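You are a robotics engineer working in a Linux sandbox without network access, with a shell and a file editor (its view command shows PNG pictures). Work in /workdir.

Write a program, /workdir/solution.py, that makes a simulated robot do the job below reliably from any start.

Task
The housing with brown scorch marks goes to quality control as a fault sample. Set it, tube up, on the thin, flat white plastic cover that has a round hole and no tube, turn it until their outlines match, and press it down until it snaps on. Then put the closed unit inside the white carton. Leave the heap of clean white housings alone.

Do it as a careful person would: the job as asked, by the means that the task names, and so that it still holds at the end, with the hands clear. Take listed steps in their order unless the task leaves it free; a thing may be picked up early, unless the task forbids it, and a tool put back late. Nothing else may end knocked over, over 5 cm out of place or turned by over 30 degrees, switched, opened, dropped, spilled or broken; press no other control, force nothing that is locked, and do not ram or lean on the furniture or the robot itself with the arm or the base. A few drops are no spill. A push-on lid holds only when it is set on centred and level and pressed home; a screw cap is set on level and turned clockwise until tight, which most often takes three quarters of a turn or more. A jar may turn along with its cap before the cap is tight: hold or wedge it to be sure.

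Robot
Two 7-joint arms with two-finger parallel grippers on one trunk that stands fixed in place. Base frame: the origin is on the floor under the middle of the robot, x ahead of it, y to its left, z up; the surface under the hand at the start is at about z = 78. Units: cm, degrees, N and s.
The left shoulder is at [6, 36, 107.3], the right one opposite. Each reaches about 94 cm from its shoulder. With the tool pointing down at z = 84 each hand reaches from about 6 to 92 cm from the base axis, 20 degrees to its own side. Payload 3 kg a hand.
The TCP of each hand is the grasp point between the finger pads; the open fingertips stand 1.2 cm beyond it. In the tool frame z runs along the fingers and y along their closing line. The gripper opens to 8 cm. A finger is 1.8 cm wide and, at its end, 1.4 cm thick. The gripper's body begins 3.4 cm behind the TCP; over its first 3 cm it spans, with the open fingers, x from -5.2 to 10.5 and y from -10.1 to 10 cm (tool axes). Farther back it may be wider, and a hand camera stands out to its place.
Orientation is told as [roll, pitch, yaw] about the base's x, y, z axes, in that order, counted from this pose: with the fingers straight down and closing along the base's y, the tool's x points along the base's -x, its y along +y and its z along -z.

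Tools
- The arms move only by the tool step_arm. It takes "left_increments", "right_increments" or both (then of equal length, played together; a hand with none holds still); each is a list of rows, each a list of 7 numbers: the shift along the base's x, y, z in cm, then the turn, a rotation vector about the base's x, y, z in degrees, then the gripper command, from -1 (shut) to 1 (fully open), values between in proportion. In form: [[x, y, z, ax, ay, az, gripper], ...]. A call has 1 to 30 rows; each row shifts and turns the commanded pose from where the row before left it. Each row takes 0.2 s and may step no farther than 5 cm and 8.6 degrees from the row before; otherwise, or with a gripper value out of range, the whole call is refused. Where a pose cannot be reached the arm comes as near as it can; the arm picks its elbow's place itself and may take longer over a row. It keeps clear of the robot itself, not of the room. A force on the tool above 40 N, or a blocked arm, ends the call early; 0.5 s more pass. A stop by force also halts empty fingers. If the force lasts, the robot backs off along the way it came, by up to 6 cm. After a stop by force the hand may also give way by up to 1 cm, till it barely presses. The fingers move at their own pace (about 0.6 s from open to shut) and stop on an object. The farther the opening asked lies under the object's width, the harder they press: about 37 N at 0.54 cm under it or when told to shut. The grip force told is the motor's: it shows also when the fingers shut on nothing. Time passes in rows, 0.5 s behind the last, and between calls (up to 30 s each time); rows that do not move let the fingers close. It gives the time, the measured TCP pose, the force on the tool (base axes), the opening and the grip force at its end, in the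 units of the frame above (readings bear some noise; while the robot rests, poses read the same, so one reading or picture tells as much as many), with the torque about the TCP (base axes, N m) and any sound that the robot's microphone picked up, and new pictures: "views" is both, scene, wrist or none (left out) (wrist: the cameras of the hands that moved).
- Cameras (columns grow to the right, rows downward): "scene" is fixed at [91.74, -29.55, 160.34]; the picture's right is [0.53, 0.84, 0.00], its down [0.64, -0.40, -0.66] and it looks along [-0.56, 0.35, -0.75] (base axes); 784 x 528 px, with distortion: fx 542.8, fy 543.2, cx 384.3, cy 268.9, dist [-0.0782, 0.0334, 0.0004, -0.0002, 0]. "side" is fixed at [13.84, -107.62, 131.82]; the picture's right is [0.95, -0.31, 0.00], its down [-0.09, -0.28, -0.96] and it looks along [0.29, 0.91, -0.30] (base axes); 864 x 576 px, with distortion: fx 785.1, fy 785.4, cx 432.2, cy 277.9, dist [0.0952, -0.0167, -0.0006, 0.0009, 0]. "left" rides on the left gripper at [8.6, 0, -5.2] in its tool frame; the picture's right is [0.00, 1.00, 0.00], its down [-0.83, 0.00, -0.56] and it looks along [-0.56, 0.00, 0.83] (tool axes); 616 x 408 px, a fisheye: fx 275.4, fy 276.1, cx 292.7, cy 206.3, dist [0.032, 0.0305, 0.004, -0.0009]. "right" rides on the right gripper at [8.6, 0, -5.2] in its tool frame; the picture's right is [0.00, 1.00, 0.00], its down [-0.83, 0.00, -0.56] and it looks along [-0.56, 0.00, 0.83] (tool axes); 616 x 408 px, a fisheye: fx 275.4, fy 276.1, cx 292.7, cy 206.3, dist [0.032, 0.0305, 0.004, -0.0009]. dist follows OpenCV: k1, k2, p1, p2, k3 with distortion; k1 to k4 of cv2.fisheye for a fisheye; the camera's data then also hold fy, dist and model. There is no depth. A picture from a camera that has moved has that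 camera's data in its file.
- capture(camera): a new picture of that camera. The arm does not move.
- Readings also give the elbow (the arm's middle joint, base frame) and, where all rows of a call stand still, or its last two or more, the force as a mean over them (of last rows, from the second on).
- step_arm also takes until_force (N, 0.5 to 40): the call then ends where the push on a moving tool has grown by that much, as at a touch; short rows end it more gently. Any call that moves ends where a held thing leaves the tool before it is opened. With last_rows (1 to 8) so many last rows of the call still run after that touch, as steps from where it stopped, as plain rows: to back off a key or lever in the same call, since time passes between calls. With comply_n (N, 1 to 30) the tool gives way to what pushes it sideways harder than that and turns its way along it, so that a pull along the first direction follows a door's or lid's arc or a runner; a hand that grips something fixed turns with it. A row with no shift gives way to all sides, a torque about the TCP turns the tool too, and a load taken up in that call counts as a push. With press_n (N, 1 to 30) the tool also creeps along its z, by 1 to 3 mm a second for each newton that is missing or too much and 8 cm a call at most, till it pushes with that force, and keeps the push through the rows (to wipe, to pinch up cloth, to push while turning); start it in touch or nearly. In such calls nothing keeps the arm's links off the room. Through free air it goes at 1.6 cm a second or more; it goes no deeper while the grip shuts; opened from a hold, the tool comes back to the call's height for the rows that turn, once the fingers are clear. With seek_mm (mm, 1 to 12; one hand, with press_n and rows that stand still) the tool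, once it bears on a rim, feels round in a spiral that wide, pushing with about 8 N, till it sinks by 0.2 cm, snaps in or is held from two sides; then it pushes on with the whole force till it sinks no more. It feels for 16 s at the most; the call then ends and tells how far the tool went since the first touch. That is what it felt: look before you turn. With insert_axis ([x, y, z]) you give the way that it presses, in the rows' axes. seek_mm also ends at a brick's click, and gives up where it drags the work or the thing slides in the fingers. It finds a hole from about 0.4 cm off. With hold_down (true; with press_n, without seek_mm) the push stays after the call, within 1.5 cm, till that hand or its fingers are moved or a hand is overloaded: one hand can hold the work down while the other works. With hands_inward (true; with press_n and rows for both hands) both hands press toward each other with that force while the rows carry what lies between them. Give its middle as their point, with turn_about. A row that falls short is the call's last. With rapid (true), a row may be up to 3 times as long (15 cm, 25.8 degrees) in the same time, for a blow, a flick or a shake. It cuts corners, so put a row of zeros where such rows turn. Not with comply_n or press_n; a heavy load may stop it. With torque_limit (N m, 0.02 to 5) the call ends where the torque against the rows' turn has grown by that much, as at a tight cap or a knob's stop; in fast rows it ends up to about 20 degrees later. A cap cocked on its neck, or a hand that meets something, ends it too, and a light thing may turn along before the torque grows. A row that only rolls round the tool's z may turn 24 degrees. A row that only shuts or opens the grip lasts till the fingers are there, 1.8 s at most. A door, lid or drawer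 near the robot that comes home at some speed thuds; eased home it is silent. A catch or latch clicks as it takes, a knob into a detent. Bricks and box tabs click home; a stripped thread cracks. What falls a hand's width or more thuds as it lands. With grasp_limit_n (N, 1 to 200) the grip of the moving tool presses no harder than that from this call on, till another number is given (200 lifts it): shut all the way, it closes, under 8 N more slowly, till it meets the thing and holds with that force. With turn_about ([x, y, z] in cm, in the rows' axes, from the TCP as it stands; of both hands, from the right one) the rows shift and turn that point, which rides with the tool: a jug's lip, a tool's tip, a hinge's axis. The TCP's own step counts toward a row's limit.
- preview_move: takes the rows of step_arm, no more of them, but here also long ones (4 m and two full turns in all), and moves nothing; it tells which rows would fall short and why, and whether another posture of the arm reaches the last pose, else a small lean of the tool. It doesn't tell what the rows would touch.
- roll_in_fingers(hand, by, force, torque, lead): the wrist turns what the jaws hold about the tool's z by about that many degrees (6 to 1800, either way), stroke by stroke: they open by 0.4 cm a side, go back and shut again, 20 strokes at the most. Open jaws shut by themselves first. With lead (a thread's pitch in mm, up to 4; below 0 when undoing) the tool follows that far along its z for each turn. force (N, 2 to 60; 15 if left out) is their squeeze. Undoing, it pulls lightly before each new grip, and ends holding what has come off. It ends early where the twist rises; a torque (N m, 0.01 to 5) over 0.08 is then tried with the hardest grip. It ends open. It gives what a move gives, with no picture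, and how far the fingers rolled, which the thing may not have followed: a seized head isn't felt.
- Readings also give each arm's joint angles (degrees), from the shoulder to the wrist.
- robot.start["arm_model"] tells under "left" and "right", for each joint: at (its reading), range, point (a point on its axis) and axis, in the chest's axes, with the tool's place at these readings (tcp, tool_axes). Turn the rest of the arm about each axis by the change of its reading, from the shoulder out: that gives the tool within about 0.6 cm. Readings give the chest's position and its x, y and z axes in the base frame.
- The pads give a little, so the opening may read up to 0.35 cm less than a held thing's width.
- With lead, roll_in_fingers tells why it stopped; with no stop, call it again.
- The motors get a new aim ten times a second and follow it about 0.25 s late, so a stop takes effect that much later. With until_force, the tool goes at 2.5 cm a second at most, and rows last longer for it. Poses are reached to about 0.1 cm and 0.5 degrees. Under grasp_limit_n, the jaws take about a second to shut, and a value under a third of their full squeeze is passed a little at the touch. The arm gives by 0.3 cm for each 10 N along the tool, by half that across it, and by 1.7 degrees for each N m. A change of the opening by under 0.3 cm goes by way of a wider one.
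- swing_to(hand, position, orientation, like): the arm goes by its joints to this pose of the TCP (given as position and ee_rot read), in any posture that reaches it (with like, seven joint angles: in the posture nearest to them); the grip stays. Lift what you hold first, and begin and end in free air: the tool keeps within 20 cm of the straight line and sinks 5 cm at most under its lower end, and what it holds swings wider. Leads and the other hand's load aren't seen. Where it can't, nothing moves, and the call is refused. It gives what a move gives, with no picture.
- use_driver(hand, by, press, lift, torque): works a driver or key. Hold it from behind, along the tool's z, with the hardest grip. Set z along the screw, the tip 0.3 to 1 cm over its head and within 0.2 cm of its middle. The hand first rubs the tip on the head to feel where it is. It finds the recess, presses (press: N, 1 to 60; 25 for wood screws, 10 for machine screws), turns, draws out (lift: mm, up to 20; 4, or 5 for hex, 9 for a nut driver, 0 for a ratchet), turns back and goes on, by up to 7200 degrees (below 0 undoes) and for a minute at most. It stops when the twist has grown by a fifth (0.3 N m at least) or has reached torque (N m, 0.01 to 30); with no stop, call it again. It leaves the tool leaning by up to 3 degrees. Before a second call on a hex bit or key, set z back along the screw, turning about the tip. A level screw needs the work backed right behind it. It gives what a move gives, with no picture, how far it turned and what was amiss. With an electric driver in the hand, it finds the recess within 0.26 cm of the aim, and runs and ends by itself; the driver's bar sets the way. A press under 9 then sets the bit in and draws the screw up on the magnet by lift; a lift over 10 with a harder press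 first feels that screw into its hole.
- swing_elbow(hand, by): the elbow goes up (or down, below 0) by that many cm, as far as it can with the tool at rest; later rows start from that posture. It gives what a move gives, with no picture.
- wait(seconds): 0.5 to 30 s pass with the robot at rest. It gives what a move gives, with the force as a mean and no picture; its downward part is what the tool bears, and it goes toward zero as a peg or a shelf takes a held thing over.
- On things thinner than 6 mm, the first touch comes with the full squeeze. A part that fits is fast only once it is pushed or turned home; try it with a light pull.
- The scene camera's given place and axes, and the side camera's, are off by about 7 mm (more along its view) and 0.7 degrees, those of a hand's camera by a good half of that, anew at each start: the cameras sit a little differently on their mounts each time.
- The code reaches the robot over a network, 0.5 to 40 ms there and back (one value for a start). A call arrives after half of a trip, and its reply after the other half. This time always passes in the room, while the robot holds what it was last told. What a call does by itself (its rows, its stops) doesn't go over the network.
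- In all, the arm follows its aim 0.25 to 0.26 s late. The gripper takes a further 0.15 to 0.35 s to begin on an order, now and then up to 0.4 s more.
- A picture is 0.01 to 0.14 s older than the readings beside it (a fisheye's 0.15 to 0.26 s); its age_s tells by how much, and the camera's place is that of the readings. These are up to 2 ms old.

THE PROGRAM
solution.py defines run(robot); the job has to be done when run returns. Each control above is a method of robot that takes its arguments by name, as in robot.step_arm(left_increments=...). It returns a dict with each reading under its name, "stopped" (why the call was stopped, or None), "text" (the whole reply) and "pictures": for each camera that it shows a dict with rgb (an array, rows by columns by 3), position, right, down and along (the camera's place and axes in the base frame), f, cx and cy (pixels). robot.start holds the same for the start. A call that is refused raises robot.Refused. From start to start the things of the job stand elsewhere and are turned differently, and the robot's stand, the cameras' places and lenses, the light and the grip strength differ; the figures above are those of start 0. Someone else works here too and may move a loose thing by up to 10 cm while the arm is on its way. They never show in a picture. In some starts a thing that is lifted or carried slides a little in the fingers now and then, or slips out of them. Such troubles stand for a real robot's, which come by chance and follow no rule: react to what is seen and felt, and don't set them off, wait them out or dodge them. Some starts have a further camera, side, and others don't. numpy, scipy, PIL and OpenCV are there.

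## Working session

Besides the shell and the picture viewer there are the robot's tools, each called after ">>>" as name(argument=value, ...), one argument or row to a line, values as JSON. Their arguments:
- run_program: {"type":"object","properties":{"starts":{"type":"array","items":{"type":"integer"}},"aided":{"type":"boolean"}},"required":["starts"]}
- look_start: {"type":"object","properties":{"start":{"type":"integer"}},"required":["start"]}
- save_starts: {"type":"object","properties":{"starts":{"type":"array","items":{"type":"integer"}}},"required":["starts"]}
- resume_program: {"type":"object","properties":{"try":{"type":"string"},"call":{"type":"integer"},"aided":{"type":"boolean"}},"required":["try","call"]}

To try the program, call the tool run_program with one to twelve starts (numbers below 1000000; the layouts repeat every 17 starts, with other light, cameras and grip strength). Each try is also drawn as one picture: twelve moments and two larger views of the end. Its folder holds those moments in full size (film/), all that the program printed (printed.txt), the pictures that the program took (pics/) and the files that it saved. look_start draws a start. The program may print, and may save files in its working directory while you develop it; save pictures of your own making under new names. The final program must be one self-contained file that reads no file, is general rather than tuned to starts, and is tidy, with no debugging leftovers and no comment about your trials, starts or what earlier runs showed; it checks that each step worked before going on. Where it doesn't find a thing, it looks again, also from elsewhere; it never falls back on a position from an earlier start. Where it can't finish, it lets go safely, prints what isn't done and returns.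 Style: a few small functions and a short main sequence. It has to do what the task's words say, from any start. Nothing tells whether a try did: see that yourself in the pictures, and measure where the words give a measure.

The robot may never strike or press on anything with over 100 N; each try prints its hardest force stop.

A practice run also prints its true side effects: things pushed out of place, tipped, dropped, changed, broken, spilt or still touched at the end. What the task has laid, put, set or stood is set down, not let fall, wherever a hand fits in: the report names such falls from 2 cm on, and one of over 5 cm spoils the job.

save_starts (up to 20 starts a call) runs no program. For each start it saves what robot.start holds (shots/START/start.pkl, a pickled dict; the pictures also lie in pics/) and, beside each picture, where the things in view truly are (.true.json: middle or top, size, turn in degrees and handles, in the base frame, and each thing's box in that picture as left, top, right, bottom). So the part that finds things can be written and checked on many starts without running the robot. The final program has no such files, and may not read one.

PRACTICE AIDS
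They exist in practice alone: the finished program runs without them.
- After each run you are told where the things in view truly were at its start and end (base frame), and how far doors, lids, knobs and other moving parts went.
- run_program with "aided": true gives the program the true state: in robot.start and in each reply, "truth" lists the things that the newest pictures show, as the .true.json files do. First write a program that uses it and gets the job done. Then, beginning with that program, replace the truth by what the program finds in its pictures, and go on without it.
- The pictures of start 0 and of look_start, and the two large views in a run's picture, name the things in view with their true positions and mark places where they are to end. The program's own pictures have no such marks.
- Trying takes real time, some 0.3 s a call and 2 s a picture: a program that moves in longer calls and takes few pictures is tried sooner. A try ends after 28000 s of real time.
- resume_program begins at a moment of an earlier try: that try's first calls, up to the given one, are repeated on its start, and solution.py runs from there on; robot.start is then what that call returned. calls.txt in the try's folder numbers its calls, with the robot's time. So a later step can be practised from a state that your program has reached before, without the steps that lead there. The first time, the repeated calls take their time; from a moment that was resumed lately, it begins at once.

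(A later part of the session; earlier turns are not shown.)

View /tmp/m0.png

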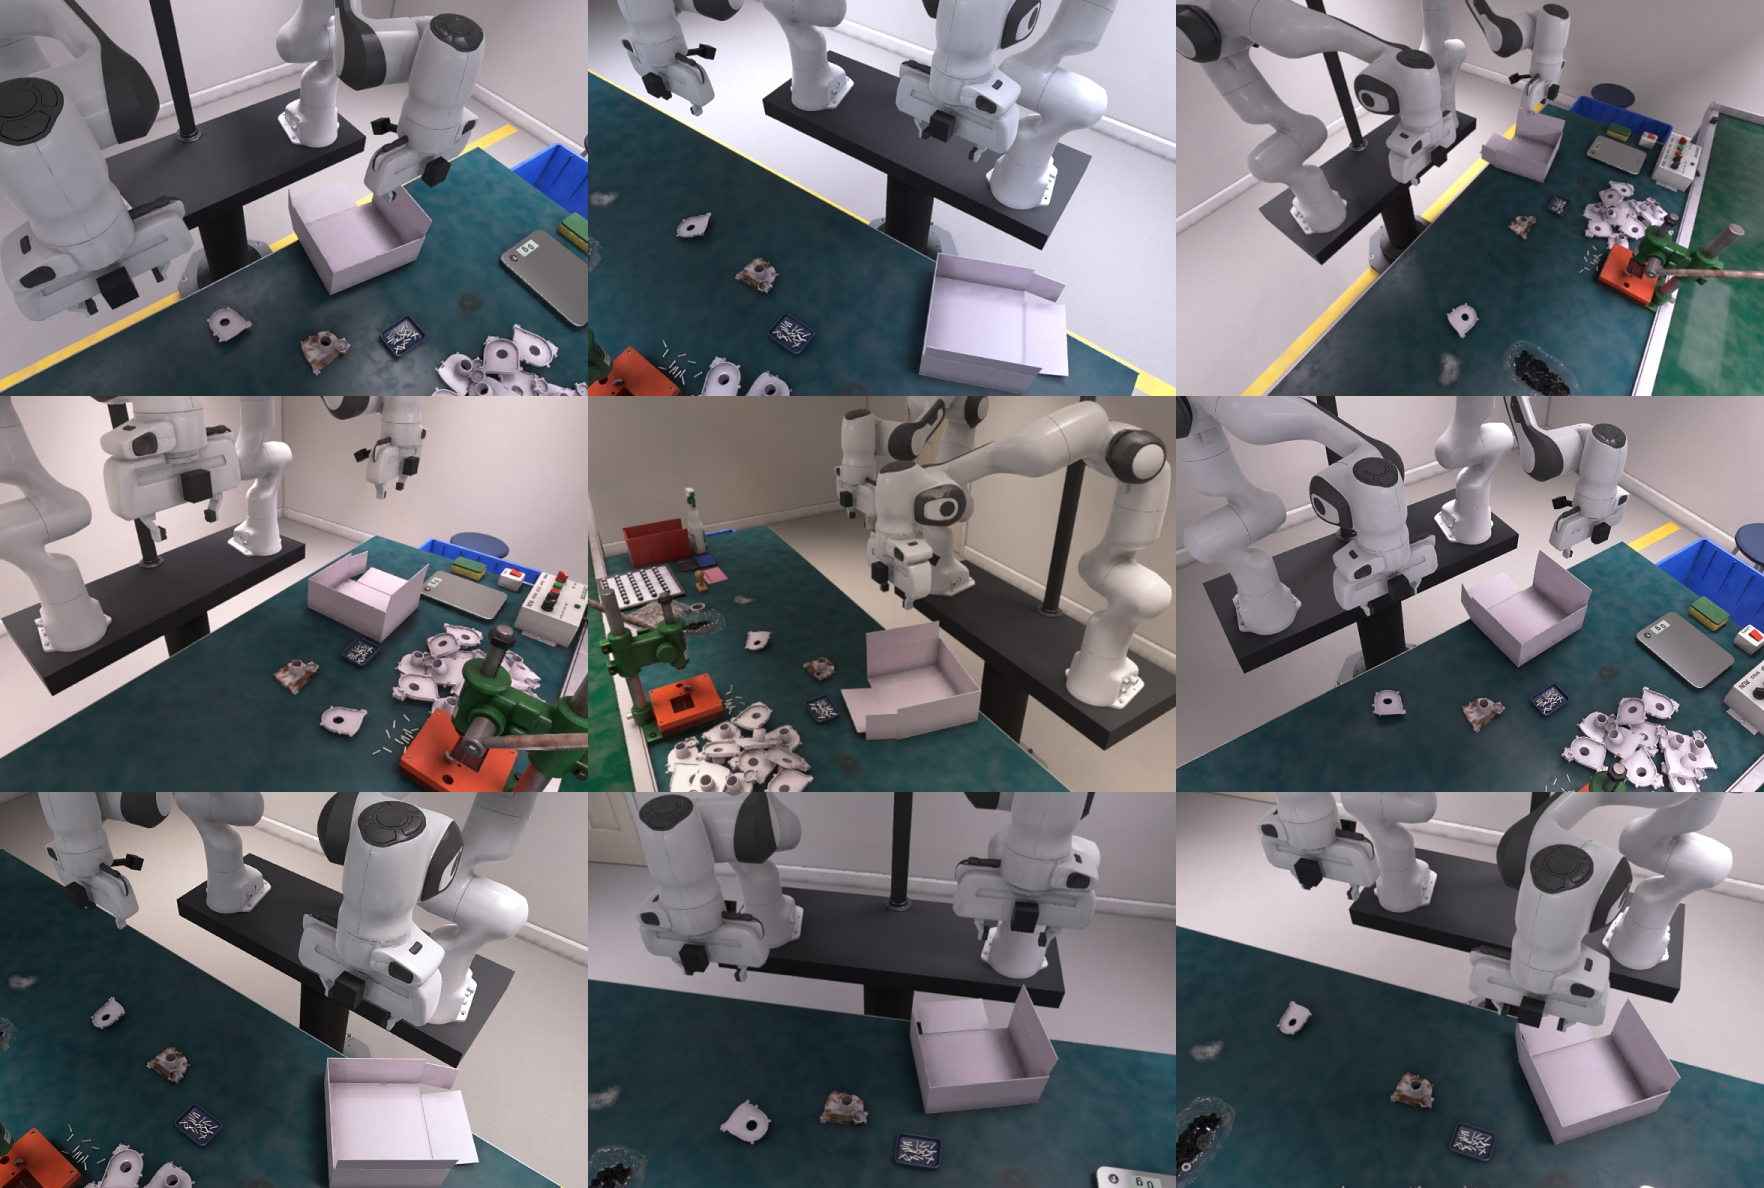

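View /tmp/m1.png

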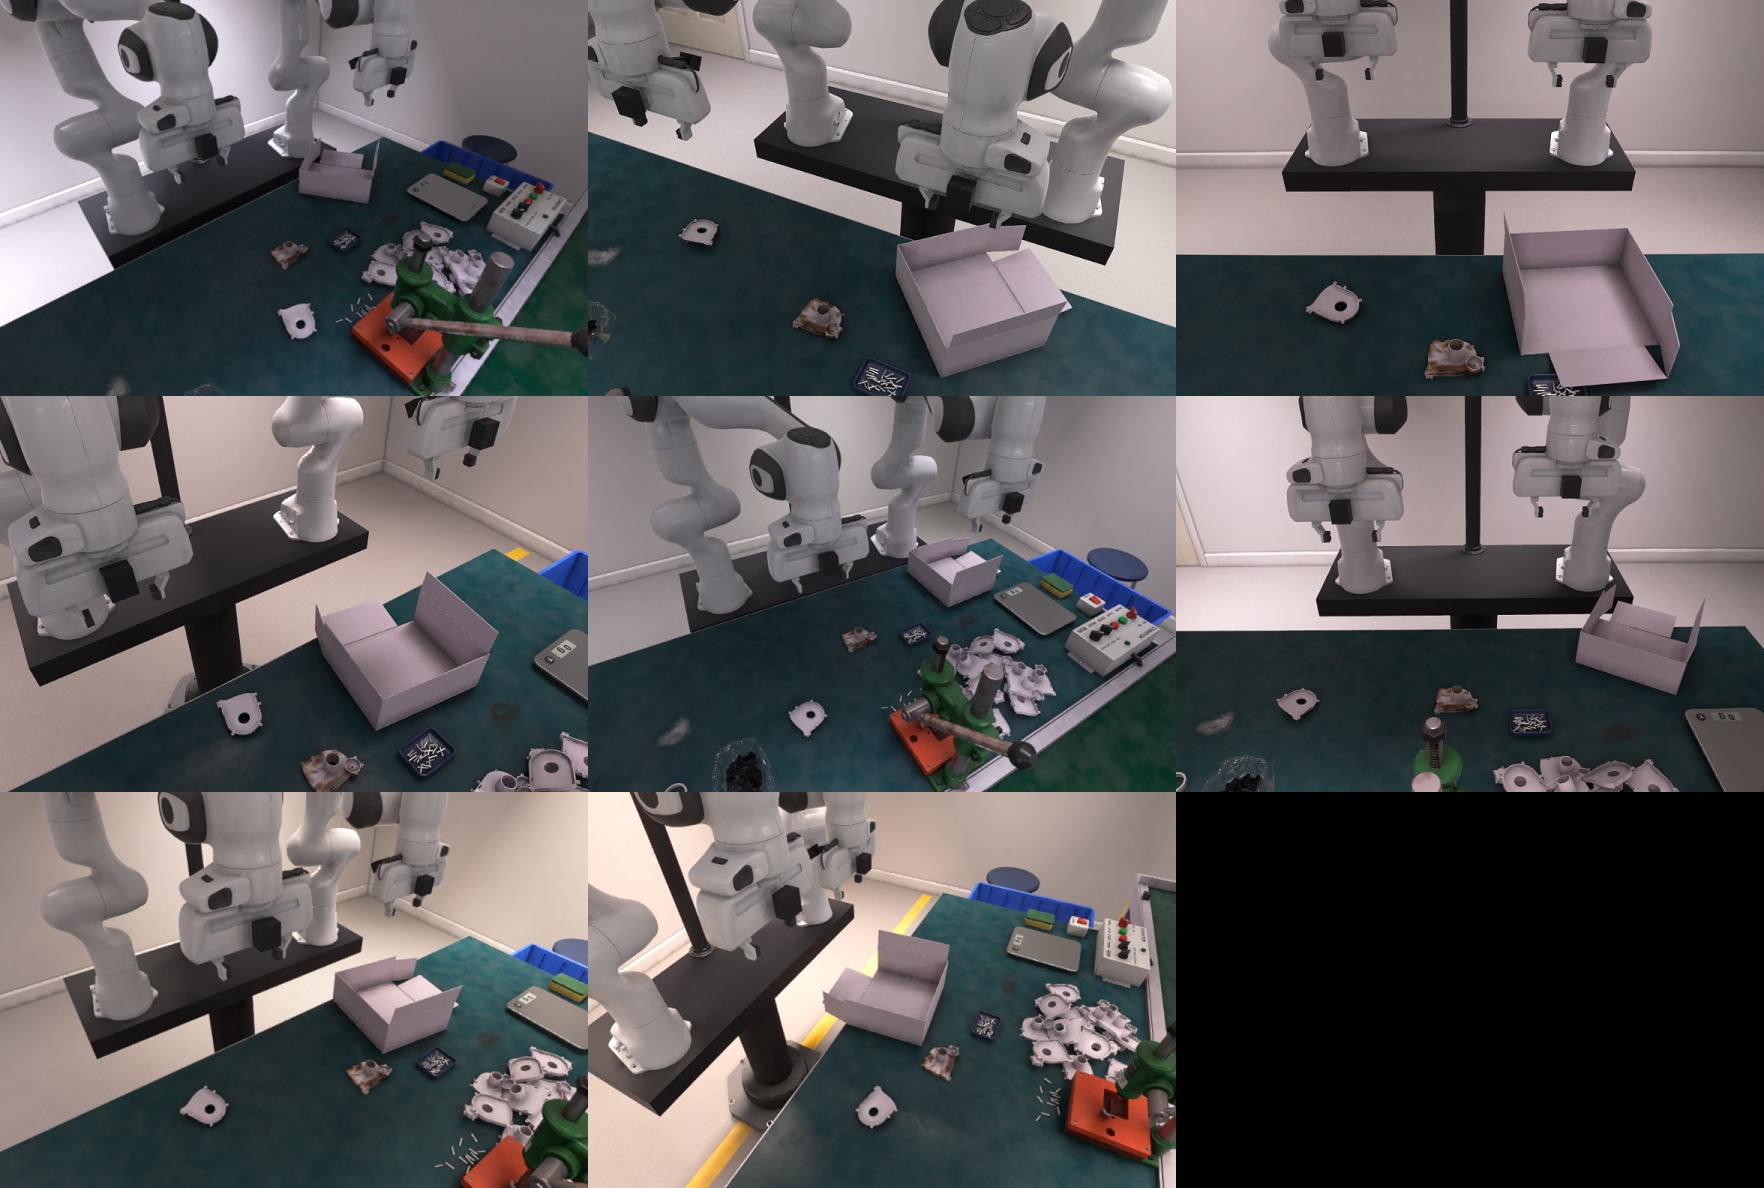

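```bash
cd /workdir; python3 -c "
import json,glob,cv2,numpy as np
for s in [3,5,8]:
    for f in sorted(glob.glob(f'shots/{s}/pics/*.true.json')):
        print(s,f,[(t['name'],t['centre']) for t in json.load(open(f))['things'] if 'flap' not in t['name']][:7])
tiles=[]
for s in range(17):
  for c in ['side','scene']:
    im=cv2.imread(f'shots/{s}/pics/000_{c}.png')
    for t in json.load(open(f'shots/{s}/pics/000_{c}.true.json'))['things']:
        if t['name']=='plastic cover':
            l,tp,r,b=t['box'];cx,cy=(l+r)/2,(tp+b)/2;h=max(r-l,b-tp)*0.6
            M=np.array([[110/h,0,110-110/h*cx],[0,110/h,110-110/h*cy]])
            tiles.append(cv2.warpAffine(im,M,(220,220),flags=cv2.INTER_CUBIC))
while len(tiles)%7:tiles.append(tiles[0]*0)
cv2.imwrite('/tmp/a.png',np.vstack([np.hstack(tiles[i:i+7]) for i in range(0,len(tiles),7)]))
"
```

```text
3 shots/3/pics/000_left.true.json [('plastic cover', [78.6, -14.5, 78.9]), ('white carton', [59.8, 22.2, 82.6]), ('bench scale tare button', [70.4, 40.5, 79.9]), ('steel pin', [68.4, 7.6, 78.6]), ('steel pin', [69.6, 7.6, 78.6]), ('steel pin', [69.7, 6.9, 78.9]), ('steel pin', [71.2, 7.2, 78.8])]
3 shots/3/pics/000_right.true.json [('plastic cover', [78.6, -14.5, 78.9]), ('white carton', [59.8, 22.2, 82.6]), ('bench scale tare button', [70.4, 40.5, 79.9]), ('steel pin', [68.4, 7.6, 78.6]), ('steel pin', [69.6, 7.6, 78.6]), ('steel pin', [69.7, 6.9, 78.9]), ('steel pin', [71.2, 7.2, 78.8])]
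3 shots/3/pics/000_scene.true.json [('plastic cover', [78.6, -14.5, 78.9]), ('white carton', [59.8, 22.2, 82.6]), ('bench scale tare button', [70.4, 40.5, 79.9]), ('steel pin', [68.4, 7.6, 78.6]), ('steel pin', [69.6, 7.6, 78.6]), ('steel pin', [69.7, 6.9, 78.9]), ('steel pin', [71.2, 7.2, 78.8])]
3 shots/3/pics/000_side.true.json [('plastic cover', [78.6, -14.5, 78.9]), ('white carton', [59.8, 22.2, 82.6]), ('bench scale tare button', [70.4, 40.5, 79.9]), ('steel pin', [68.4, 7.6, 78.6]), ('steel pin', [69.6, 7.6, 78.6]), ('steel pin', [69.7, 6.9, 78.9]), ('steel pin', [71.2, 7.2, 78.8])]
5 shots/5/pics/000_left.true.json [('plastic cover', [54.2, -23.2, 78.9]), ('white carton', [52.1, 21.7, 82.6]), ('steel pin', [73.4, 12.6, 78.6]), ('bench scale tare button', [75.4, 45.5, 79.9]), ('steel pin', [74.6, 12.6, 78.6]), ('steel pin', [74.7, 11.9, 78.9]), ('steel pin', [73.7, 11.1, 78.6])]
5 shots/5/pics/000_right.true.json [('plastic cover', [54.2, -23.2, 78.9]), ('white carton', [52.1, 21.7, 82.6]), ('steel pin', [73.4, 12.6, 78.6]), ('bench scale tare button', [75.4, 45.5, 79.9]), ('steel pin', [74.6, 12.6, 78.6]), ('steel pin', [74.7, 11.9, 78.9]), ('steel pin', [73.7, 11.1, 78.6])]
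5 shots/5/pics/000_scene.true.json [('plastic cover', [54.2, -23.2, 78.9]), ('white carton', [52.1, 21.7, 82.6]), ('steel pin', [73.4, 12.6, 78.6]), ('bench scale tare button', [75.4, 45.5, 79.9]), ('steel pin', [74.6, 12.6, 78.6]), ('steel pin', [74.7, 11.9, 78.9]), ('steel pin', [73.7, 11.1, 78.6])]
5 shots/5/pics/000_side.true.json [('plastic cover', [54.2, -23.2, 78.9]), ('white carton', [52.1, 21.7, 82.6]), ('steel pin', [73.4, 12.6, 78.6]), ('bench scale tare button', [75.4, 45.5, 79.9]), ('steel pin', [74.6, 12.6, 78.6]), ('steel pin', [74.7, 11.9, 78.9]), ('steel pin', [73.7, 11.1, 78.6])]
8 shots/8/pics/000_left.true.json [('plastic cover', [60.4, -39.9, 78.9]), ('white carton', [54.8, 29.4, 82.6]), ('steel pin', [73.4, 12.6, 78.6]), ('steel pin', [74.7, 11.9, 78.9]), ('steel pin', [73.7, 11.1, 78.6]), ('steel pin', [73.3, 10.6, 78.6]), ('steel pin', [74.9, 10.4, 78.8])]
8 shots/8/pics/000_right.true.json [('plastic cover', [60.4, -39.9, 78.9]), ('white carton', [54.8, 29.4, 82.6]), ('steel pin', [73.4, 12.6, 78.6]), ('steel pin', [74.7, 11.9, 78.9]), ('steel pin', [73.7, 11.1, 78.6]), ('steel pin', [73.3, 10.6, 78.6]), ('steel pin', [74.9, 10.4, 78.8])]
8 shots/8/pics/000_scene.true.json [('plastic cover', [60.4, -39.9, 78.9]), ('white carton', [54.8, 29.4, 82.6]), ('steel pin', [73.4, 12.6, 78.6]), ('steel pin', [74.7, 11.9, 78.9]), ('steel pin', [73.7, 11.1, 78.6]), ('steel pin', [73.3, 10.6, 78.6]), ('steel pin', [74.9, 10.4, 78.8])]
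8 shots/8/pics/000_side.true.json [('plastic cover', [60.4, -39.9, 78.9]), ('white carton', [54.8, 29.4, 82.6]), ('steel pin', [73.4, 12.6, 78.6]), ('steel pin', [74.7, 11.9, 78.9]), ('steel pin', [73.7, 11.1, 78.6]), ('steel pin', [73.3, 10.6, 78.6]), ('steel pin', [74.9, 10.4, 78.8])]
```

View /tmp/a.png

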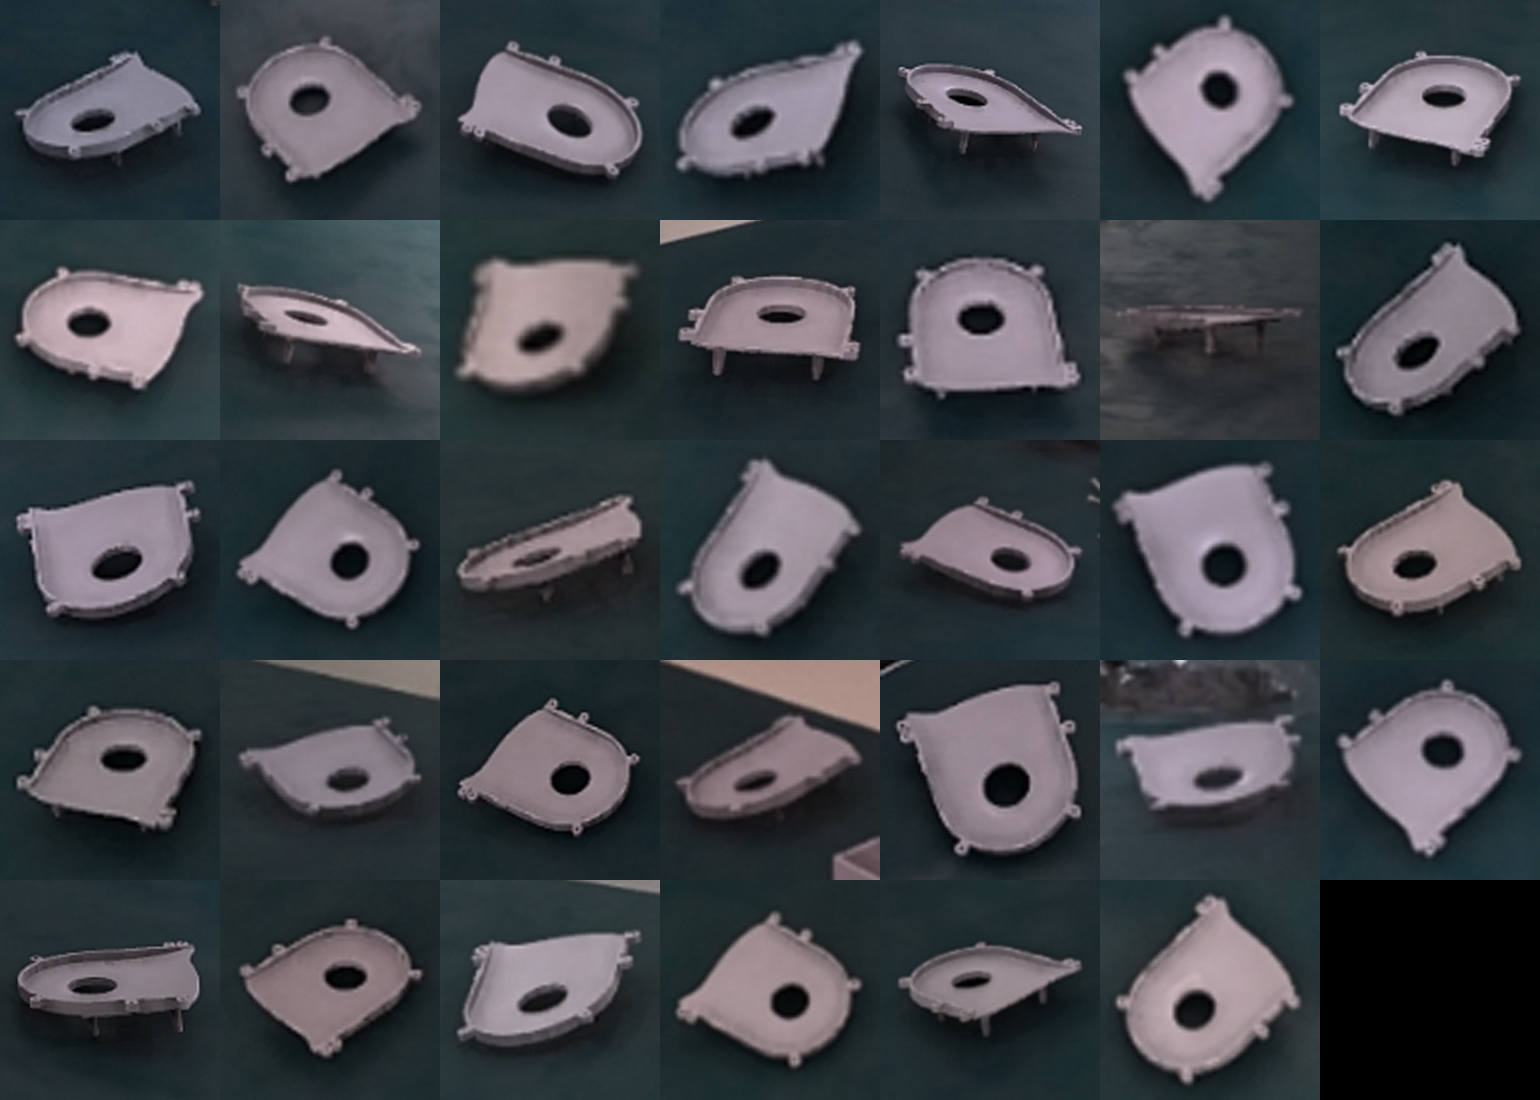

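```bash
mkdir -p /workdir/dev; cd /workdir; cat > dev/base.py <<'EOF'
import numpy as np, pickle, math
from scipy.spatial.transform import Rotation as Rot
R0=np.diag([-1.,1,-1])
def rz(a): return Rot.from_euler('z',a,degrees=True).as_matrix()
def ry(a): return Rot.from_euler('y',a,degrees=True).as_matrix()
def rx(a): return Rot.from_euler('x',a,degrees=True).as_matrix()
class Arm:
    def __init__(s,robot,side):
        s.robot=robot; s.side=side; s.r=robot.start; s.grip=1.0
        s.sync()
    def meas(s):
        return np.array(s.r[s.side+'_position'],float), Rot.from_euler('xyz',s.r[s.side+'_ee_rot'],degrees=True).as_matrix()@R0
    def sync(s): s.p,s.R=s.meas()
    def rows(s,p,R,step=4.0,ang=8.0):
        d=np.asarray(p)-s.p; w=Rot.from_matrix(R@s.R.T).as_rotvec(degrees=True)
        n=max(1,math.ceil(np.linalg.norm(d)/step),math.ceil(np.linalg.norm(w)/ang))
        return [[*map(float,d/n),*map(float,w/n),s.grip]]*n
    def call(s,rows,**k):
        s.r=s.robot.step_arm(**{s.side+'_increments':rows},**k); return s.r
    def go(s,p,R=None,step=4.0,ang=8.0,**k):
        R=s.R if R is None else R
        rows=s.rows(p,R,step,ang)
        for i in range(0,len(rows),30):
            s.call(rows[i:i+30],**k)
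            if s.r['stopped']: break
        s.p,s.R=np.array(p,float),R
        pm,Rm=s.meas()
        err=np.linalg.norm(pm-s.p),np.degrees(Rot.from_matrix(Rm@R.T).magnitude())
        if s.r['stopped'] or err[0]>0.5 or err[1]>2:
            print('go',np.round(p,2),'stopped',s.r['stopped'],np.round(err,2)); s.sync()
        return s.r
    def setgrip(s,g,**k):
        s.grip=g; return s.call([[0,0,0,0,0,0,g]],**k)
SH=[]
def snap(robot,arm,tag,cam=None):
    r=robot.capture(camera=cam or arm.side)
    SH.append(dict(tag=tag,pic=r['pictures'][cam or arm.side],pose=arm.meas(),r={k:v for k,v in r.items() if k!='pictures'}))
    return r
def dump(): pickle.dump(SH,open('shots.pkl','wb'))
def thing(r,name):
    t=r['truth']; t=t['things'] if isinstance(t,dict) else t
    for x in t:
        if x['name']==name: return x
CAM=np.array([8.6,0,-5.2]); AL=np.array([-0.5625,0,0.8268])
EOF
cat > dev/e1.py <<'EOF'
def run(robot):
    print(robot.start['truth'])
    A=Arm(robot,'right')
    c=np.array(thing(robot.start,'plastic cover')['centre']); h=np.array(thing(robot.start,'scorched housing')['centre'])
    L=Arm(robot,'left'); L.go([45,45,115])
    for nm,o in (('cover',c),('housing',h)):
        A.go([*o[:2],95],R0)
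        for yaw,pitch,d in [(0,34,15),(0,0,13),(0,-25,16),(-45,0,13),(-90,0,13),(-90,-25,16),(-90,20,14),(-135,0,13),(-60,0,15),(0,0,20),(45,0,13),(90,0,13),(90,-25,16),(90,20,14),(135,0,13),(180,0,13),(180,-25,16),(90,0,16),(0,0,16)]:
            R=rz(yaw)@ry(pitch)@R0
            p=o-R@(AL*d+CAM)
            if p[2]<84: p[2]=84
            A.go(p,R)
            r=snap(robot,A,f'{nm}_{yaw}_{pitch}')
            print(nm,yaw,pitch,r['right_position'],r['right_ee_rot'],r['right_joint angles'])
    print(r['text'])
    dump()
EOF
cat dev/base.py dev/e1.py > solution.py
```

```text
(no output)
```

>>> run_program(
  starts=[0],
  aided=true,
)

```text
start 0: the program crashed; ended at 6 s after 4 calls; force stops 0; side effects: none; picture: runs/002_start0/film.png
truly, at the start (base frame, cm): plastic cover middle [53.3, -19.9, 78.9], turned 12.0 degrees; white carton middle [50.3, 16.2, 82.6], turned -9.0 degrees; carton top flap middle [51.9, 28.0, 89.7], turned to -6.0 degrees (shut 90.0, open -6.0); pin dish middle [75.0, 10.0, 78.7], turned -90.0 degrees; scorched housing middle [68.0, -5.3, 79.7], turned -90.0 degrees; carton side flap middle [35.2, 7.6, 82.1], turned to 14.0 degrees (shut 90.0, open 14.0); carton end flap middle [35.9, 17.6, 79.1], turned to 11.0 degrees (shut 90.0, open 12.0); plastic housing middle [86.8, 14.9, 79.7], turned -81.0 degrees; plastic housing middle [89.9, 23.2, 80.2], turned -56.0 degrees; plastic housing middle [92.5, 14.2, 81.8], turned 3.0 degrees; plastic housing middle [90.5, 6.5, 79.7], turned 30.0 degrees; bench scale tare button middle [75.4, 45.5, 79.9], slid to -0.0 (shut 0.0, open 0.2); plastic housing middle [92.3, 29.5, 79.7], turned -150.0 degrees
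truly, at the end (base frame, cm): plastic cover middle [53.3, -19.9, 78.9], turned 12.0 degrees; white carton middle [50.3, 16.2, 82.6], turned -9.0 degrees; scorched housing middle [68.0, -5.3, 79.7], turned -90.0 degrees; carton top flap middle [51.9, 28.0, 89.7], turned to -6.0 degrees (shut 90.0, open -6.0); pin dish middle [75.0, 10.0, 78.7], turned -90.0 degrees; carton side flap middle [35.2, 7.6, 82.1], turned to 14.0 degrees (shut 90.0, open 14.0); black pawl middle [88.5, -41.7, 78.6], turned -159.0 degrees; black pawl middle [88.5, -42.9, 78.4], turned -79.0 degrees; black pawl middle [87.8, -44.3, 78.2], turned -14.0 degrees; black pawl middle [90.0, -42.0, 78.6], turned 66.0 degrees; black pawl middle [89.3, -44.1, 78.6], turned -135.0 degrees; black pawl middle [89.0, -45.5, 78.8], turned -120.0 degrees; black pawl middle [91.6, -42.2, 78.5], turned 25.0 degrees; black pawl middle [91.2, -43.5, 78.2], turned 105.0 degrees; black pawl middle [92.9, -41.6, 78.5], turned 5.0 degrees; black pawl middle [91.4, -44.2, 78.6], turned -82.0 degrees
truly, parts that move: carton top flap turns from 90 (shut) to -6 (open) degrees: -6 at the start, -6 to -6 on the way, -6 at the end; carton side flap turns from 90 (shut) to 14 (open) degrees: 14 at the start, 14 to 14 on the way, 14 at the end; carton end flap turns from 90 (shut) to 12 (open) degrees: 11 at the start, 11 to 11 on the way, 11 at the end; bench scale tare button slides from 0 (shut) to 2 (open) mm: -0 at the start, -0 to -0 on the way, -0 at the end
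[{'name': 'plastic cover', 'centre': [53.3, -19.9, 78.9], 'size': [8.1, 7.6, 1.9], 'yaw': 12.0, 'tilt': 13, 'foot_top_z': [76.7, 81.0]}, {'name': 'white carton', 'centre': [50.3, 16.2, 82.6], 'size': [20.5, 23.5, 9.2], 'yaw': -9.0, 'tilt': 0, 'foot_top_z': [78.0, 87.2]}, {'name': 'carton top flap', 'centre': [51.9, 28.0, 89.7], 'moves': 'turns', 'axis': [0.99, -0.15, 0.0], 'pivot': [52.0, 27.8, 87.2], 'now': -6.0, 'shut_open': [90.0, -6.0]}, {'name': 'pin dish', 'centre': [75.0, 10.0, 78.7], 'size': [8.5, 6.2, 1.4], 'yaw': -90.0, 'tilt': 0, 'foot_top_z': [78.0, 79.4]}, {'name': 'scorched housing', 'centre': [68.0, -5.3, 79.7], 'size': [9.2, 7.6, 3.4], 'yaw': -90.0, 'tilt': 0, 'foot_top_z': [78.0, 81.4]}, {'name': 'carton side flap', 'centre': [35.2, 7.6, 82.1], 'moves': 'turns', 'axis': [0.0, 0.0, -1.0], 'pivot': [38.4, 6.1, 82.0], 'now': 14.0, 'shut_open': [90.0, 14.0]}, {'name': 'carton end flap', 'centre': [35.9, 17.6, 79.1], 'moves': 'turns', 'axis': [0.15, 0.99, 0.0], 'pivot': [40.1, 17.0, 78.2], 'now': 11.0, 'shut_open': [90.0, 12.0]}, {'name': 'plastic housing', 'centre': [86.8, 14.9, 79.7], 'size': [9.2, 7.6, 3.4], 'yaw': -81.0, 'tilt': 0, 'foot_top_z': [78.0, 81.4]}, {'name': 'plastic housing', 'centre': [89.9, 23.2, 80.2], 'size': [9.2, 7.6, 3.4], 'yaw': -56.0, 'tilt': 148, 'foot_top_z': [76.1, 84.2]}, {'name': 'plastic housing', 'centre': [92.5, 14.2, 81.8], 'size': [9.2, 7.6, 3.4], 'yaw': 3.0, 'tilt': 35, 'foot_top_z': [76.9, 86.6]}, {'name': 'plastic housing', 'centre': [90.5, 6.5, 79.7], 'size': [9.2, 7.6, 3.4], 'yaw': 30.0, 'tilt': 180, 'foot_top_z': [78.0, 81.5]}, {'name': 'bench scale tare button', 'centre': [75.4, 45.5, 79.9], 'handles': [[75.4, 45.5, 80.1]], 'moves': 'slides', 'axis': [0.0, 0.0, -1.0], 'now': -0.0, 'shut_open': [0.0, 0.2]}, {'name': 'plastic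 housing', 'centre': [92.3, 29.5, 79.7], 'size': [9.2, 7.6, 3.4], 'yaw': -150.0, 'tilt': 180, 'foot_top_z': [78.0, 81.5]}]
Traceback (most recent call last):
  File "solution.py", line 58, in run
    print(nm,yaw,pitch,r['right_position'],r['right_ee_rot'],r['right_joint angles'])
                       ~^^^^^^^^^^^^^^^^^^
KeyError: 'right_position'
```

```bash
cd /workdir; sed -i "s/print(nm,yaw,pitch,r\['right_position'\].*/r=A.r; print(nm,yaw,pitch,r['right_position'],r['right_ee_rot'],r['right_joint angles'])/; s/    print(robot.start\['truth'\])//; s/    print(r\['text'\])/    print(r['text']); print(SH[-1]['r'])/" dev/e1.py; cat dev/base.py dev/e1.py > solution.py; ls runs/002_start0 runs/002_start0/*; cat runs/002_start0/calls.txt
```

```text
runs/002_start0/calls.txt
runs/002_start0/film.png
runs/002_start0/printed.txt
runs/002_start0/solution.py

runs/002_start0:
calls.txt
film
film.png
pics
printed.txt
solution.py

runs/002_start0/film:
00_0s.png
01_0s.png
02_0s.png
03_6s.png
04_6s.png
05_6s.png
06_6s.png
07_6s.png
08_6s.png
09_6s.png
10_6s.png
11_6s.png

runs/002_start0/pics:
000_left.json
000_left.png
000_right.json
000_right.png
000_scene.json
000_scene.png
000_side.json
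000_side.png
005_right.json
005_right.png
1 2.4 s step_arm
2 4.9 s step_arm
3 6.5 s step_arm
4 6.5 s capture
```

>>> run_program(
  starts=[0],
  aided=true,
)

```text
start 0: the program ran to its end; ended at 80 s after 79 calls; force stops 0; side effects: none; picture: runs/003_start0/film.png
truly, at the start (base frame, cm): plastic cover middle [53.3, -19.9, 78.9], turned 12.0 degrees; white carton middle [50.3, 16.2, 82.6], turned -9.0 degrees; carton top flap middle [51.9, 28.0, 89.7], turned to -6.0 degrees (shut 90.0, open -6.0); pin dish middle [75.0, 10.0, 78.7], turned -90.0 degrees; scorched housing middle [68.0, -5.3, 79.7], turned -90.0 degrees; carton side flap middle [35.2, 7.6, 82.1], turned to 14.0 degrees (shut 90.0, open 14.0); carton end flap middle [35.9, 17.6, 79.1], turned to 11.0 degrees (shut 90.0, open 12.0); plastic housing middle [86.8, 14.9, 79.7], turned -81.0 degrees; plastic housing middle [89.9, 23.2, 80.2], turned -56.0 degrees; plastic housing middle [92.5, 14.2, 81.8], turned 3.0 degrees; plastic housing middle [90.5, 6.5, 79.7], turned 30.0 degrees; bench scale tare button middle [75.4, 45.5, 79.9], slid to -0.0 (shut 0.0, open 0.2); plastic housing middle [92.3, 29.5, 79.7], turned -150.0 degrees
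truly, at the end (base frame, cm): plastic cover middle [53.3, -19.9, 78.9], turned 12.0 degrees; white carton middle [50.3, 16.2, 82.6], turned -9.0 degrees; scorched housing middle [68.0, -5.3, 79.7], turned -90.0 degrees; steel pin middle [73.4, 7.8, 78.6], turned 7.0 degrees; steel pin middle [74.3, 7.3, 78.6], turned 179.0 degrees; steel pin middle [73.8, 7.9, 78.6], turned 2.0 degrees; steel pin middle [74.8, 7.8, 78.6], turned 10.0 degrees; steel pin middle [76.5, 7.1, 78.8], turned 38.0 degrees; steel pin middle [75.1, 8.2, 78.6], turned -160.0 degrees; steel pin middle [76.5, 7.5, 78.6], turned 137.0 degrees; steel pin middle [75.3, 8.9, 78.9], turned -6.0 degrees; steel pin middle [73.6, 9.7, 78.6], turned 87.0 degrees; steel pin middle [76.7, 8.9, 78.8], turned 41.0 degrees; steel pin middle [74.9, 9.8, 78.6], turned 32.0 degrees; steel pin middle [73.3, 10.6, 78.6], turned -131.0 degrees; pin dish middle [75.0, 10.0, 78.7], turned -90.0 degrees
truly, parts that move: carton top flap turns from 90 (shut) to -6 (open) degrees: -6 at the start, -6 to -6 on the way, -6 at the end; carton side flap turns from 90 (shut) to 14 (open) degrees: 14 at the start, 14 to 14 on the way, 14 at the end; carton end flap turns from 90 (shut) to 12 (open) degrees: 11 at the start, 11 to 11 on the way, 11 at the end; bench scale tare button slides from 0 (shut) to 2 (open) mm: -0 at the start, -0 to -0 on the way, -0 at the end; press ram slides from -1 (shut) to 47 (open) mm: -0 at the start, -0 to -0 on the way, -0 at the end
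_torque: [0.02, 0.0, 0.02]
right_finger_gap: 8.0
right_grip_force: 0.0
right_joint angles: [78.4, 77.2, -80.2, 88.1, 76.5, 82.4, -7.3]
right_elbow: [20.27, -7.17, 112.83]
right joints allow a turn about the tool's z of: [120.0, -260.0]
chest position: [-0.01, 0.0, 107.3]
chest axes: [[1.0, 0.0, 0.0], [0.0, 1.0, 0.0], [0.0, 0.0, 1.0]]
{'stopped': None, 'text': 'taken', 'taken': '', 'truth': [{'name': 'plastic cover', 'centre': [53.3, -19.9, 78.9], 'size': [8.1, 7.6, 1.9], 'yaw': 12.0, 'tilt': 13, 'foot_top_z': [76.7, 81.0]}, {'name': 'white carton', 'centre': [50.3, 16.2, 82.6], 'size': [20.5, 23.5, 9.2], 'yaw': -9.0, 'tilt': 0, 'foot_top_z': [78.0, 87.2]}, {'name': 'scorched housing', 'centre': [68.0, -5.3, 79.7], 'size': [9.2, 7.6, 3.4], 'yaw': -90.0, 'tilt': 0, 'foot_top_z': [78.0, 81.4]}, {'name': 'steel pin', 'centre': [73.4, 7.8, 78.6], 'size': [0.4, 0.4, 1.7], 'yaw': 7.0, 'tilt': 88, 'foot_top_z': [78.3, 78.8]}, {'name': 'steel pin', 'centre': [74.3, 7.3, 78.6], 'size': [0.4, 0.4, 1.7], 'yaw': 179.0, 'tilt': 88, 'foot_top_z': [78.3, 78.8]}, {'name': 'steel pin', 'centre': [73.8, 7.9, 78.6], 'size': [0.4, 0.4, 1.7], 'yaw': 2.0, 'tilt': 88, 'foot_top_z': [78.2, 78.9]}, {'name': 'steel pin', 'centre': [74.8, 7.8, 78.6], 'size': [0.4, 0.4, 1.7], 'yaw': 10.0, 'tilt': 88, 'foot_top_z': [78.3, 78.8]}, {'name': 'steel pin', 'centre': [76.5, 7.1, 78.8], 'size': [0.4, 0.4, 1.7], 'yaw': 38.0, 'tilt': 102, 'foot_top_z': [78.4, 79.1]}, {'name': 'steel pin', 'centre': [75.1, 8.2, 78.6], 'size': [0.4, 0.4, 1.7], 'yaw': -160.0, 'tilt': 88, 'foot_top_z': [78.3, 78.8]}, {'name': 'steel pin', 'centre': [76.5, 7.5, 78.6], 'size': [0.4, 0.4, 1.7], 'yaw': 137.0, 'tilt': 88, 'foot_top_z': [78.3, 78.8]}, {'name': 'steel pin', 'centre': [75.3, 8.9, 78.9], 'size': [0.4, 0.4, 1.7], 'yaw': -6.0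, 'tilt': 93, 'foot_top_z': [78.6, 79.2]}, {'name': 'steel pin', 'centre': [73.6, 9.7, 78.6], 'size': [0.4, 0.4, 1.7], 'yaw': 87.0, 'tilt': 88, 'foot_top_z': [78.3, 78.8]}, {'name': 'steel pin', 'centre': [76.7, 8.9, 78.8], 'size': [0.4, 0.4, 1.7], 'yaw': 41.0, 'tilt': 90, 'foot_top_z': [78.6, 79.0]}, {'name': 'steel pin', 'centre': [74.9, 9.8, 78.6], 'size': [0.4, 0.4, 1.7], 'yaw': 32.0, 'tilt': 88, 'foot_top_z': [78.3, 78.8]}, {'name': 'steel pin', 'centre': [73.3, 10.6, 78.6], 'size': [0.4, 0.4, 1.7], 'yaw': -131.0, 'tilt': 88, 'foot_top_z': [78.3, 78.8]}, {'name': 'pin dish', 'centre': [75.0, 10.0, 78.7], 'size': [8.5, 6.2, 1.4], 'yaw': -90.0, 'tilt': 0, 'foot_top_z': [78.0, 79.4]}]}
```

```bash
cd /workdir; head -c 5000 runs/003_start0/printed.txt; ls runs/003_start0; python3 -c "
import pickle,cv2,numpy as np
S=pickle.load(open('runs/003_start0/shots.pkl','rb'))
for nm,off in (('cover',0),('housing',19)):
    tiles=[]
    for i in [0,1,2,4,5,6,7,10,11,12,13,15,16,14,3,9]:
        s=S[off+i]; im=s['pic']['rgb'][:,:,::-1]
        t=cv2.resize(im[206-125:206+125,293-135:293+135],None,fx=1.6,fy=1.6,interpolation=cv2.INTER_CUBIC).copy()
        cv2.putText(t,f'{off+i} '+s['tag'],(5,20),0,0.6,(0,255,255),1); tiles.append(t)
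    cv2.imwrite(f'/tmp/{nm}.png',np.vstack([np.hstack(tiles[i:i+4]) for i in range(0,16,4)]))
"
```

```text
cover 0 34 [57.54, -19.76, 84.71] [-0.2, 33.9, 0.1] [6.6, 35.7, 9.3, 100.2, 3.2, 77.3, 13.9]
cover 0 0 [54.62, -19.96, 84.45] [0.3, -0.1, 0.0] [10.6, 16.9, 7.2, 135.2, -3.9, 27.8, 20.9]
cover 0 -25 [49.47, -19.92, 85.99] [-0.1, -25.0, 0.3] [59.8, 14.8, -48.6, 146.1, -83.4, -5.0, 98.8]
cover -45 0 [54.24, -20.8, 84.35] [0.0, 0.0, -45.0] [22.1, 16.3, -4.3, 136.3, 2.7, 27.4, 60.6]
cover -90 0 [53.36, -21.2, 84.44] [0.2, 0.1, -90.1] [29.7, 15.3, -11.5, 138.3, 6.9, 26.7, 102.5]
cover -90 -25 [53.26, -16.18, 86.12] [-0.1, -24.9, -89.8] [78.6, 29.9, -50.4, 126.5, 1.5, 46.4, 118.4]
cover -90 20 [53.32, -22.66, 84.64] [0.0, 20.1, -89.9] [42.7, 16.6, -28.6, 137.5, 53.8, 34.4, 58.4]
cover -135 0 [52.38, -20.75, 84.39] [-0.2, -0.1, -134.9] [84.2, 32.7, -62.0, 136.0, 49.8, 38.9, 118.6]
cover -60 0 [53.47, -20.01, 85.95] [-0.1, 0.0, -59.8] [75.8, 24.1, -54.4, 135.4, 34.9, 35.3, 54.0]
cover 0 0 [50.68, -19.68, 90.29] [0.1, 0.0, 0.1] [75.0, 7.0, -54.1, 141.9, 10.2, 34.4, 12.6]
cover 45 0 [54.25, -18.92, 84.44] [0.1, 0.0, 45.2] [57.6, 21.3, -35.9, 134.1, 24.8, 30.8, -43.3]
cover 90 0 [53.41, -18.54, 84.59] [0.0, 0.1, 90.0] [50.7, 18.4, -28.7, 135.9, 17.9, 29.1, -82.5]
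cover 90 -25 [53.3, -23.73, 86.07] [-0.4, -25.0, 90.5] [28.1, 12.9, -17.1, 138.4, 53.3, 36.1, -124.7]
cover 90 20 [53.36, -16.91, 84.68] [0.1, 19.9, 89.7] [62.6, 24.1, -36.0, 128.8, -5.4, 41.1, -57.6]
cover 135 0 [52.41, -18.93, 84.55] [0.0, 0.2, 135.1] [38.1, 15.3, -16.8, 138.5, 9.4, 27.0, -121.6]
cover 180 0 [51.97, -19.88, 84.48] [0.1, 0.0, -179.8] [31.3, 14.1, -11.2, 139.9, 6.0, 26.3, -165.2]
cover 180 -25 [57.06, -19.78, 86.17] [-0.2, -25.2, -179.8] [23.5, 28.1, -8.6, 109.8, 11.3, 67.4, -171.9]
cover 90 0 [53.35, -20.18, 87.04] [0.3, -0.2, 89.8] [42.7, 12.8, -23.4, 137.4, 10.3, 31.4, -78.7]
cover 0 0 [53.12, -19.9, 87.0] [0.1, -0.3, -0.1] [59.4, 15.0, -38.8, 137.7, 18.1, 31.5, 6.1]
go [72.16 -5.3  85.58] stopped None [ 2.95 10.2 ]
housing 0 34 [71.29, -5.12, 88.39] [0.1, 23.8, 0.2] [29.8, 70.4, -21.8, 33.1, 28.1, 101.3, 17.6]
housing 0 0 [69.16, -5.34, 85.34] [0.2, 0.5, -0.3] [52.6, 48.1, -33.6, 88.0, 31.2, 53.9, 9.1]
housing 0 -25 [63.86, -5.54, 86.72] [0.2, -24.7, -0.3] [70.1, 37.9, -39.2, 117.8, 31.6, 13.3, 11.8]
housing -45 0 [68.68, -6.41, 85.16] [-0.1, 0.3, -45.3] [59.0, 50.5, -42.2, 90.1, 39.4, 55.4, 49.1]
housing -90 0 [67.68, -6.74, 85.24] [0.1, 0.5, -90.1] [64.7, 52.3, -48.9, 93.0, 46.3, 56.5, 90.1]
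housing -90 -25 [67.74, -1.67, 86.7] [-0.1, -25.0, -90.5] [67.3, 66.3, -54.8, 69.4, 28.1, 76.7, 110.3]
housing -90 20 [67.79, -8.22, 85.27] [0.2, 20.2, -90.1] [56.0, 45.2, -41.1, 99.2, 62.9, 53.4, 72.4]
go [67.09 -6.21 85.25] stopped None [0.33 5.28]
housing -135 0 [67.11, -6.5, 85.09] [-0.9, 2.2, -130.3] [80.7, 83.7, -83.0, 92.7, 86.4, 82.4, 118.7]
housing -60 0 [68.1, -5.49, 87.01] [0.0, 0.2, -59.8] [78.4, 81.7, -83.1, 87.6, 81.6, 83.6, 51.6]
housing 0 0 [65.25, -5.45, 91.13] [0.2, 0.2, 0.1] [83.9, 76.2, -84.6, 94.1, 76.7, 84.0, -8.9]
housing 45 0 [68.87, -4.44, 85.23] [-0.1, 0.2, 45.2] [76.0, 80.1, -78.6, 84.1, 78.6, 79.9, -51.3]
housing 90 0 [67.95, -3.96, 85.34] [0.0, 0.1, 90.4] [77.5, 77.8, -76.9, 86.0, 76.6, 78.1, -96.2]
housing 90 -25 [68.03, -9.09, 87.01] [-0.3, -25.0, 90.1] [72.7, 66.4, -72.0, 99.2, 92.2, 79.2, -115.4]
housing 90 20 [68.01, -2.62, 85.55] [0.0, 20.2, 89.7] [75.4, 84.0, -80.0, 72.0, 60.9, 84.6, -82.9]
housing 135 0 [66.89, -4.48, 85.41] [0.1, 0.3, 135.1] [78.3, 72.3, -72.5, 89.7, 71.2, 73.3, -141.0]
housing 180 0 [66.69, -5.31, 85.28] [0.0, 0.3, -179.9] [77.8, 69.3, -69.9, 91.7, 68.7, 70.4, -186.6]
housing 180 -25 [71.46, -5.38, 86.74] [0.2, -23.1, 179.8] [39.7, 78.3, -58.3, 34.4, 61.4, 105.7, -168.7]
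housing 90 0 [67.76, -5.53, 87.78] [-0.1, 1.4, 89.9] [77.9, 73.4, -76.3, 88.4, 71.2, 77.0, -96.1]
housing 0 0 [67.32, -5.38, 87.74] [-0.1, 1.6, -0.2] [78.4, 77.2, -80.2, 88.1, 76.5, 82.4, -7.3]
time_s: 79.5
left_position: [45.1, 44.88, 115.15]
left_ee_rot: [0.0, 0.0, 0.0]
left_wrist_force: [0.0, 0.6, -0.3]
left_torque: [0.0, 0.02, -0.01]
left_finger_gap: 8.0
left_grip_force: 0.1
left_joint angles: [-1.0, -29.1, -9.9, 135.2, -5.0, 73.5, -8.3]
left_elbow: [-2.24, 37.55, 138.96]
right_position: [67.32, -5.38, 87.74]
right_ee_rot: [-0.1, 1.6, -0.2]
right_wrist_force: [-0.1, -1.0, 1.1]
right_torque: [0.02, 0.0, 0.02]
right_finger_gap: 8.0
right_grip_force: 0.0
right_joint angles: [78.4, 77.2, -80.2, 88.1, 76.5, 82.4, -7.3]
right_elbow: [20.27, -7.17, 112.83]
right joints allow a turn about the tool's z of: [120.0, -260.0]
chest position: [-0.01, 0.0, 107.3]
chest axes: [[1.0, 0.0, 0.0], [0.0, 1.0, 0.0], [0.0, 0.0, 1.0]]
{'stopped': None, 'text': 'taken', 'taken': '', 'truth': [{'name': 'plastic cover', 'centre': [53.3, -19.9, 78.9], 'size': [8.1, 7.6, 1.9], 'yaw': 12.0, 'tilt': 13, 'foot_top_z': [76.7, 81.0]}, {'name': 'white carton', 'centre': [50.3, 16.2, 82.6], 'size': [20.5, 23.5, 9.2], 'yaw': -9.0, 'tilt': 0, 'foot_top_z': [78.0, 87.2]}, {'name': 'scorched housing', 'centre': [68.0, -5.3, 79.7], 'size': [9.2, 7.6, 3.4], 'yaw': -calls.txt
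film
film.png
pics
printed.txt
shots.pkl
solution.py
```

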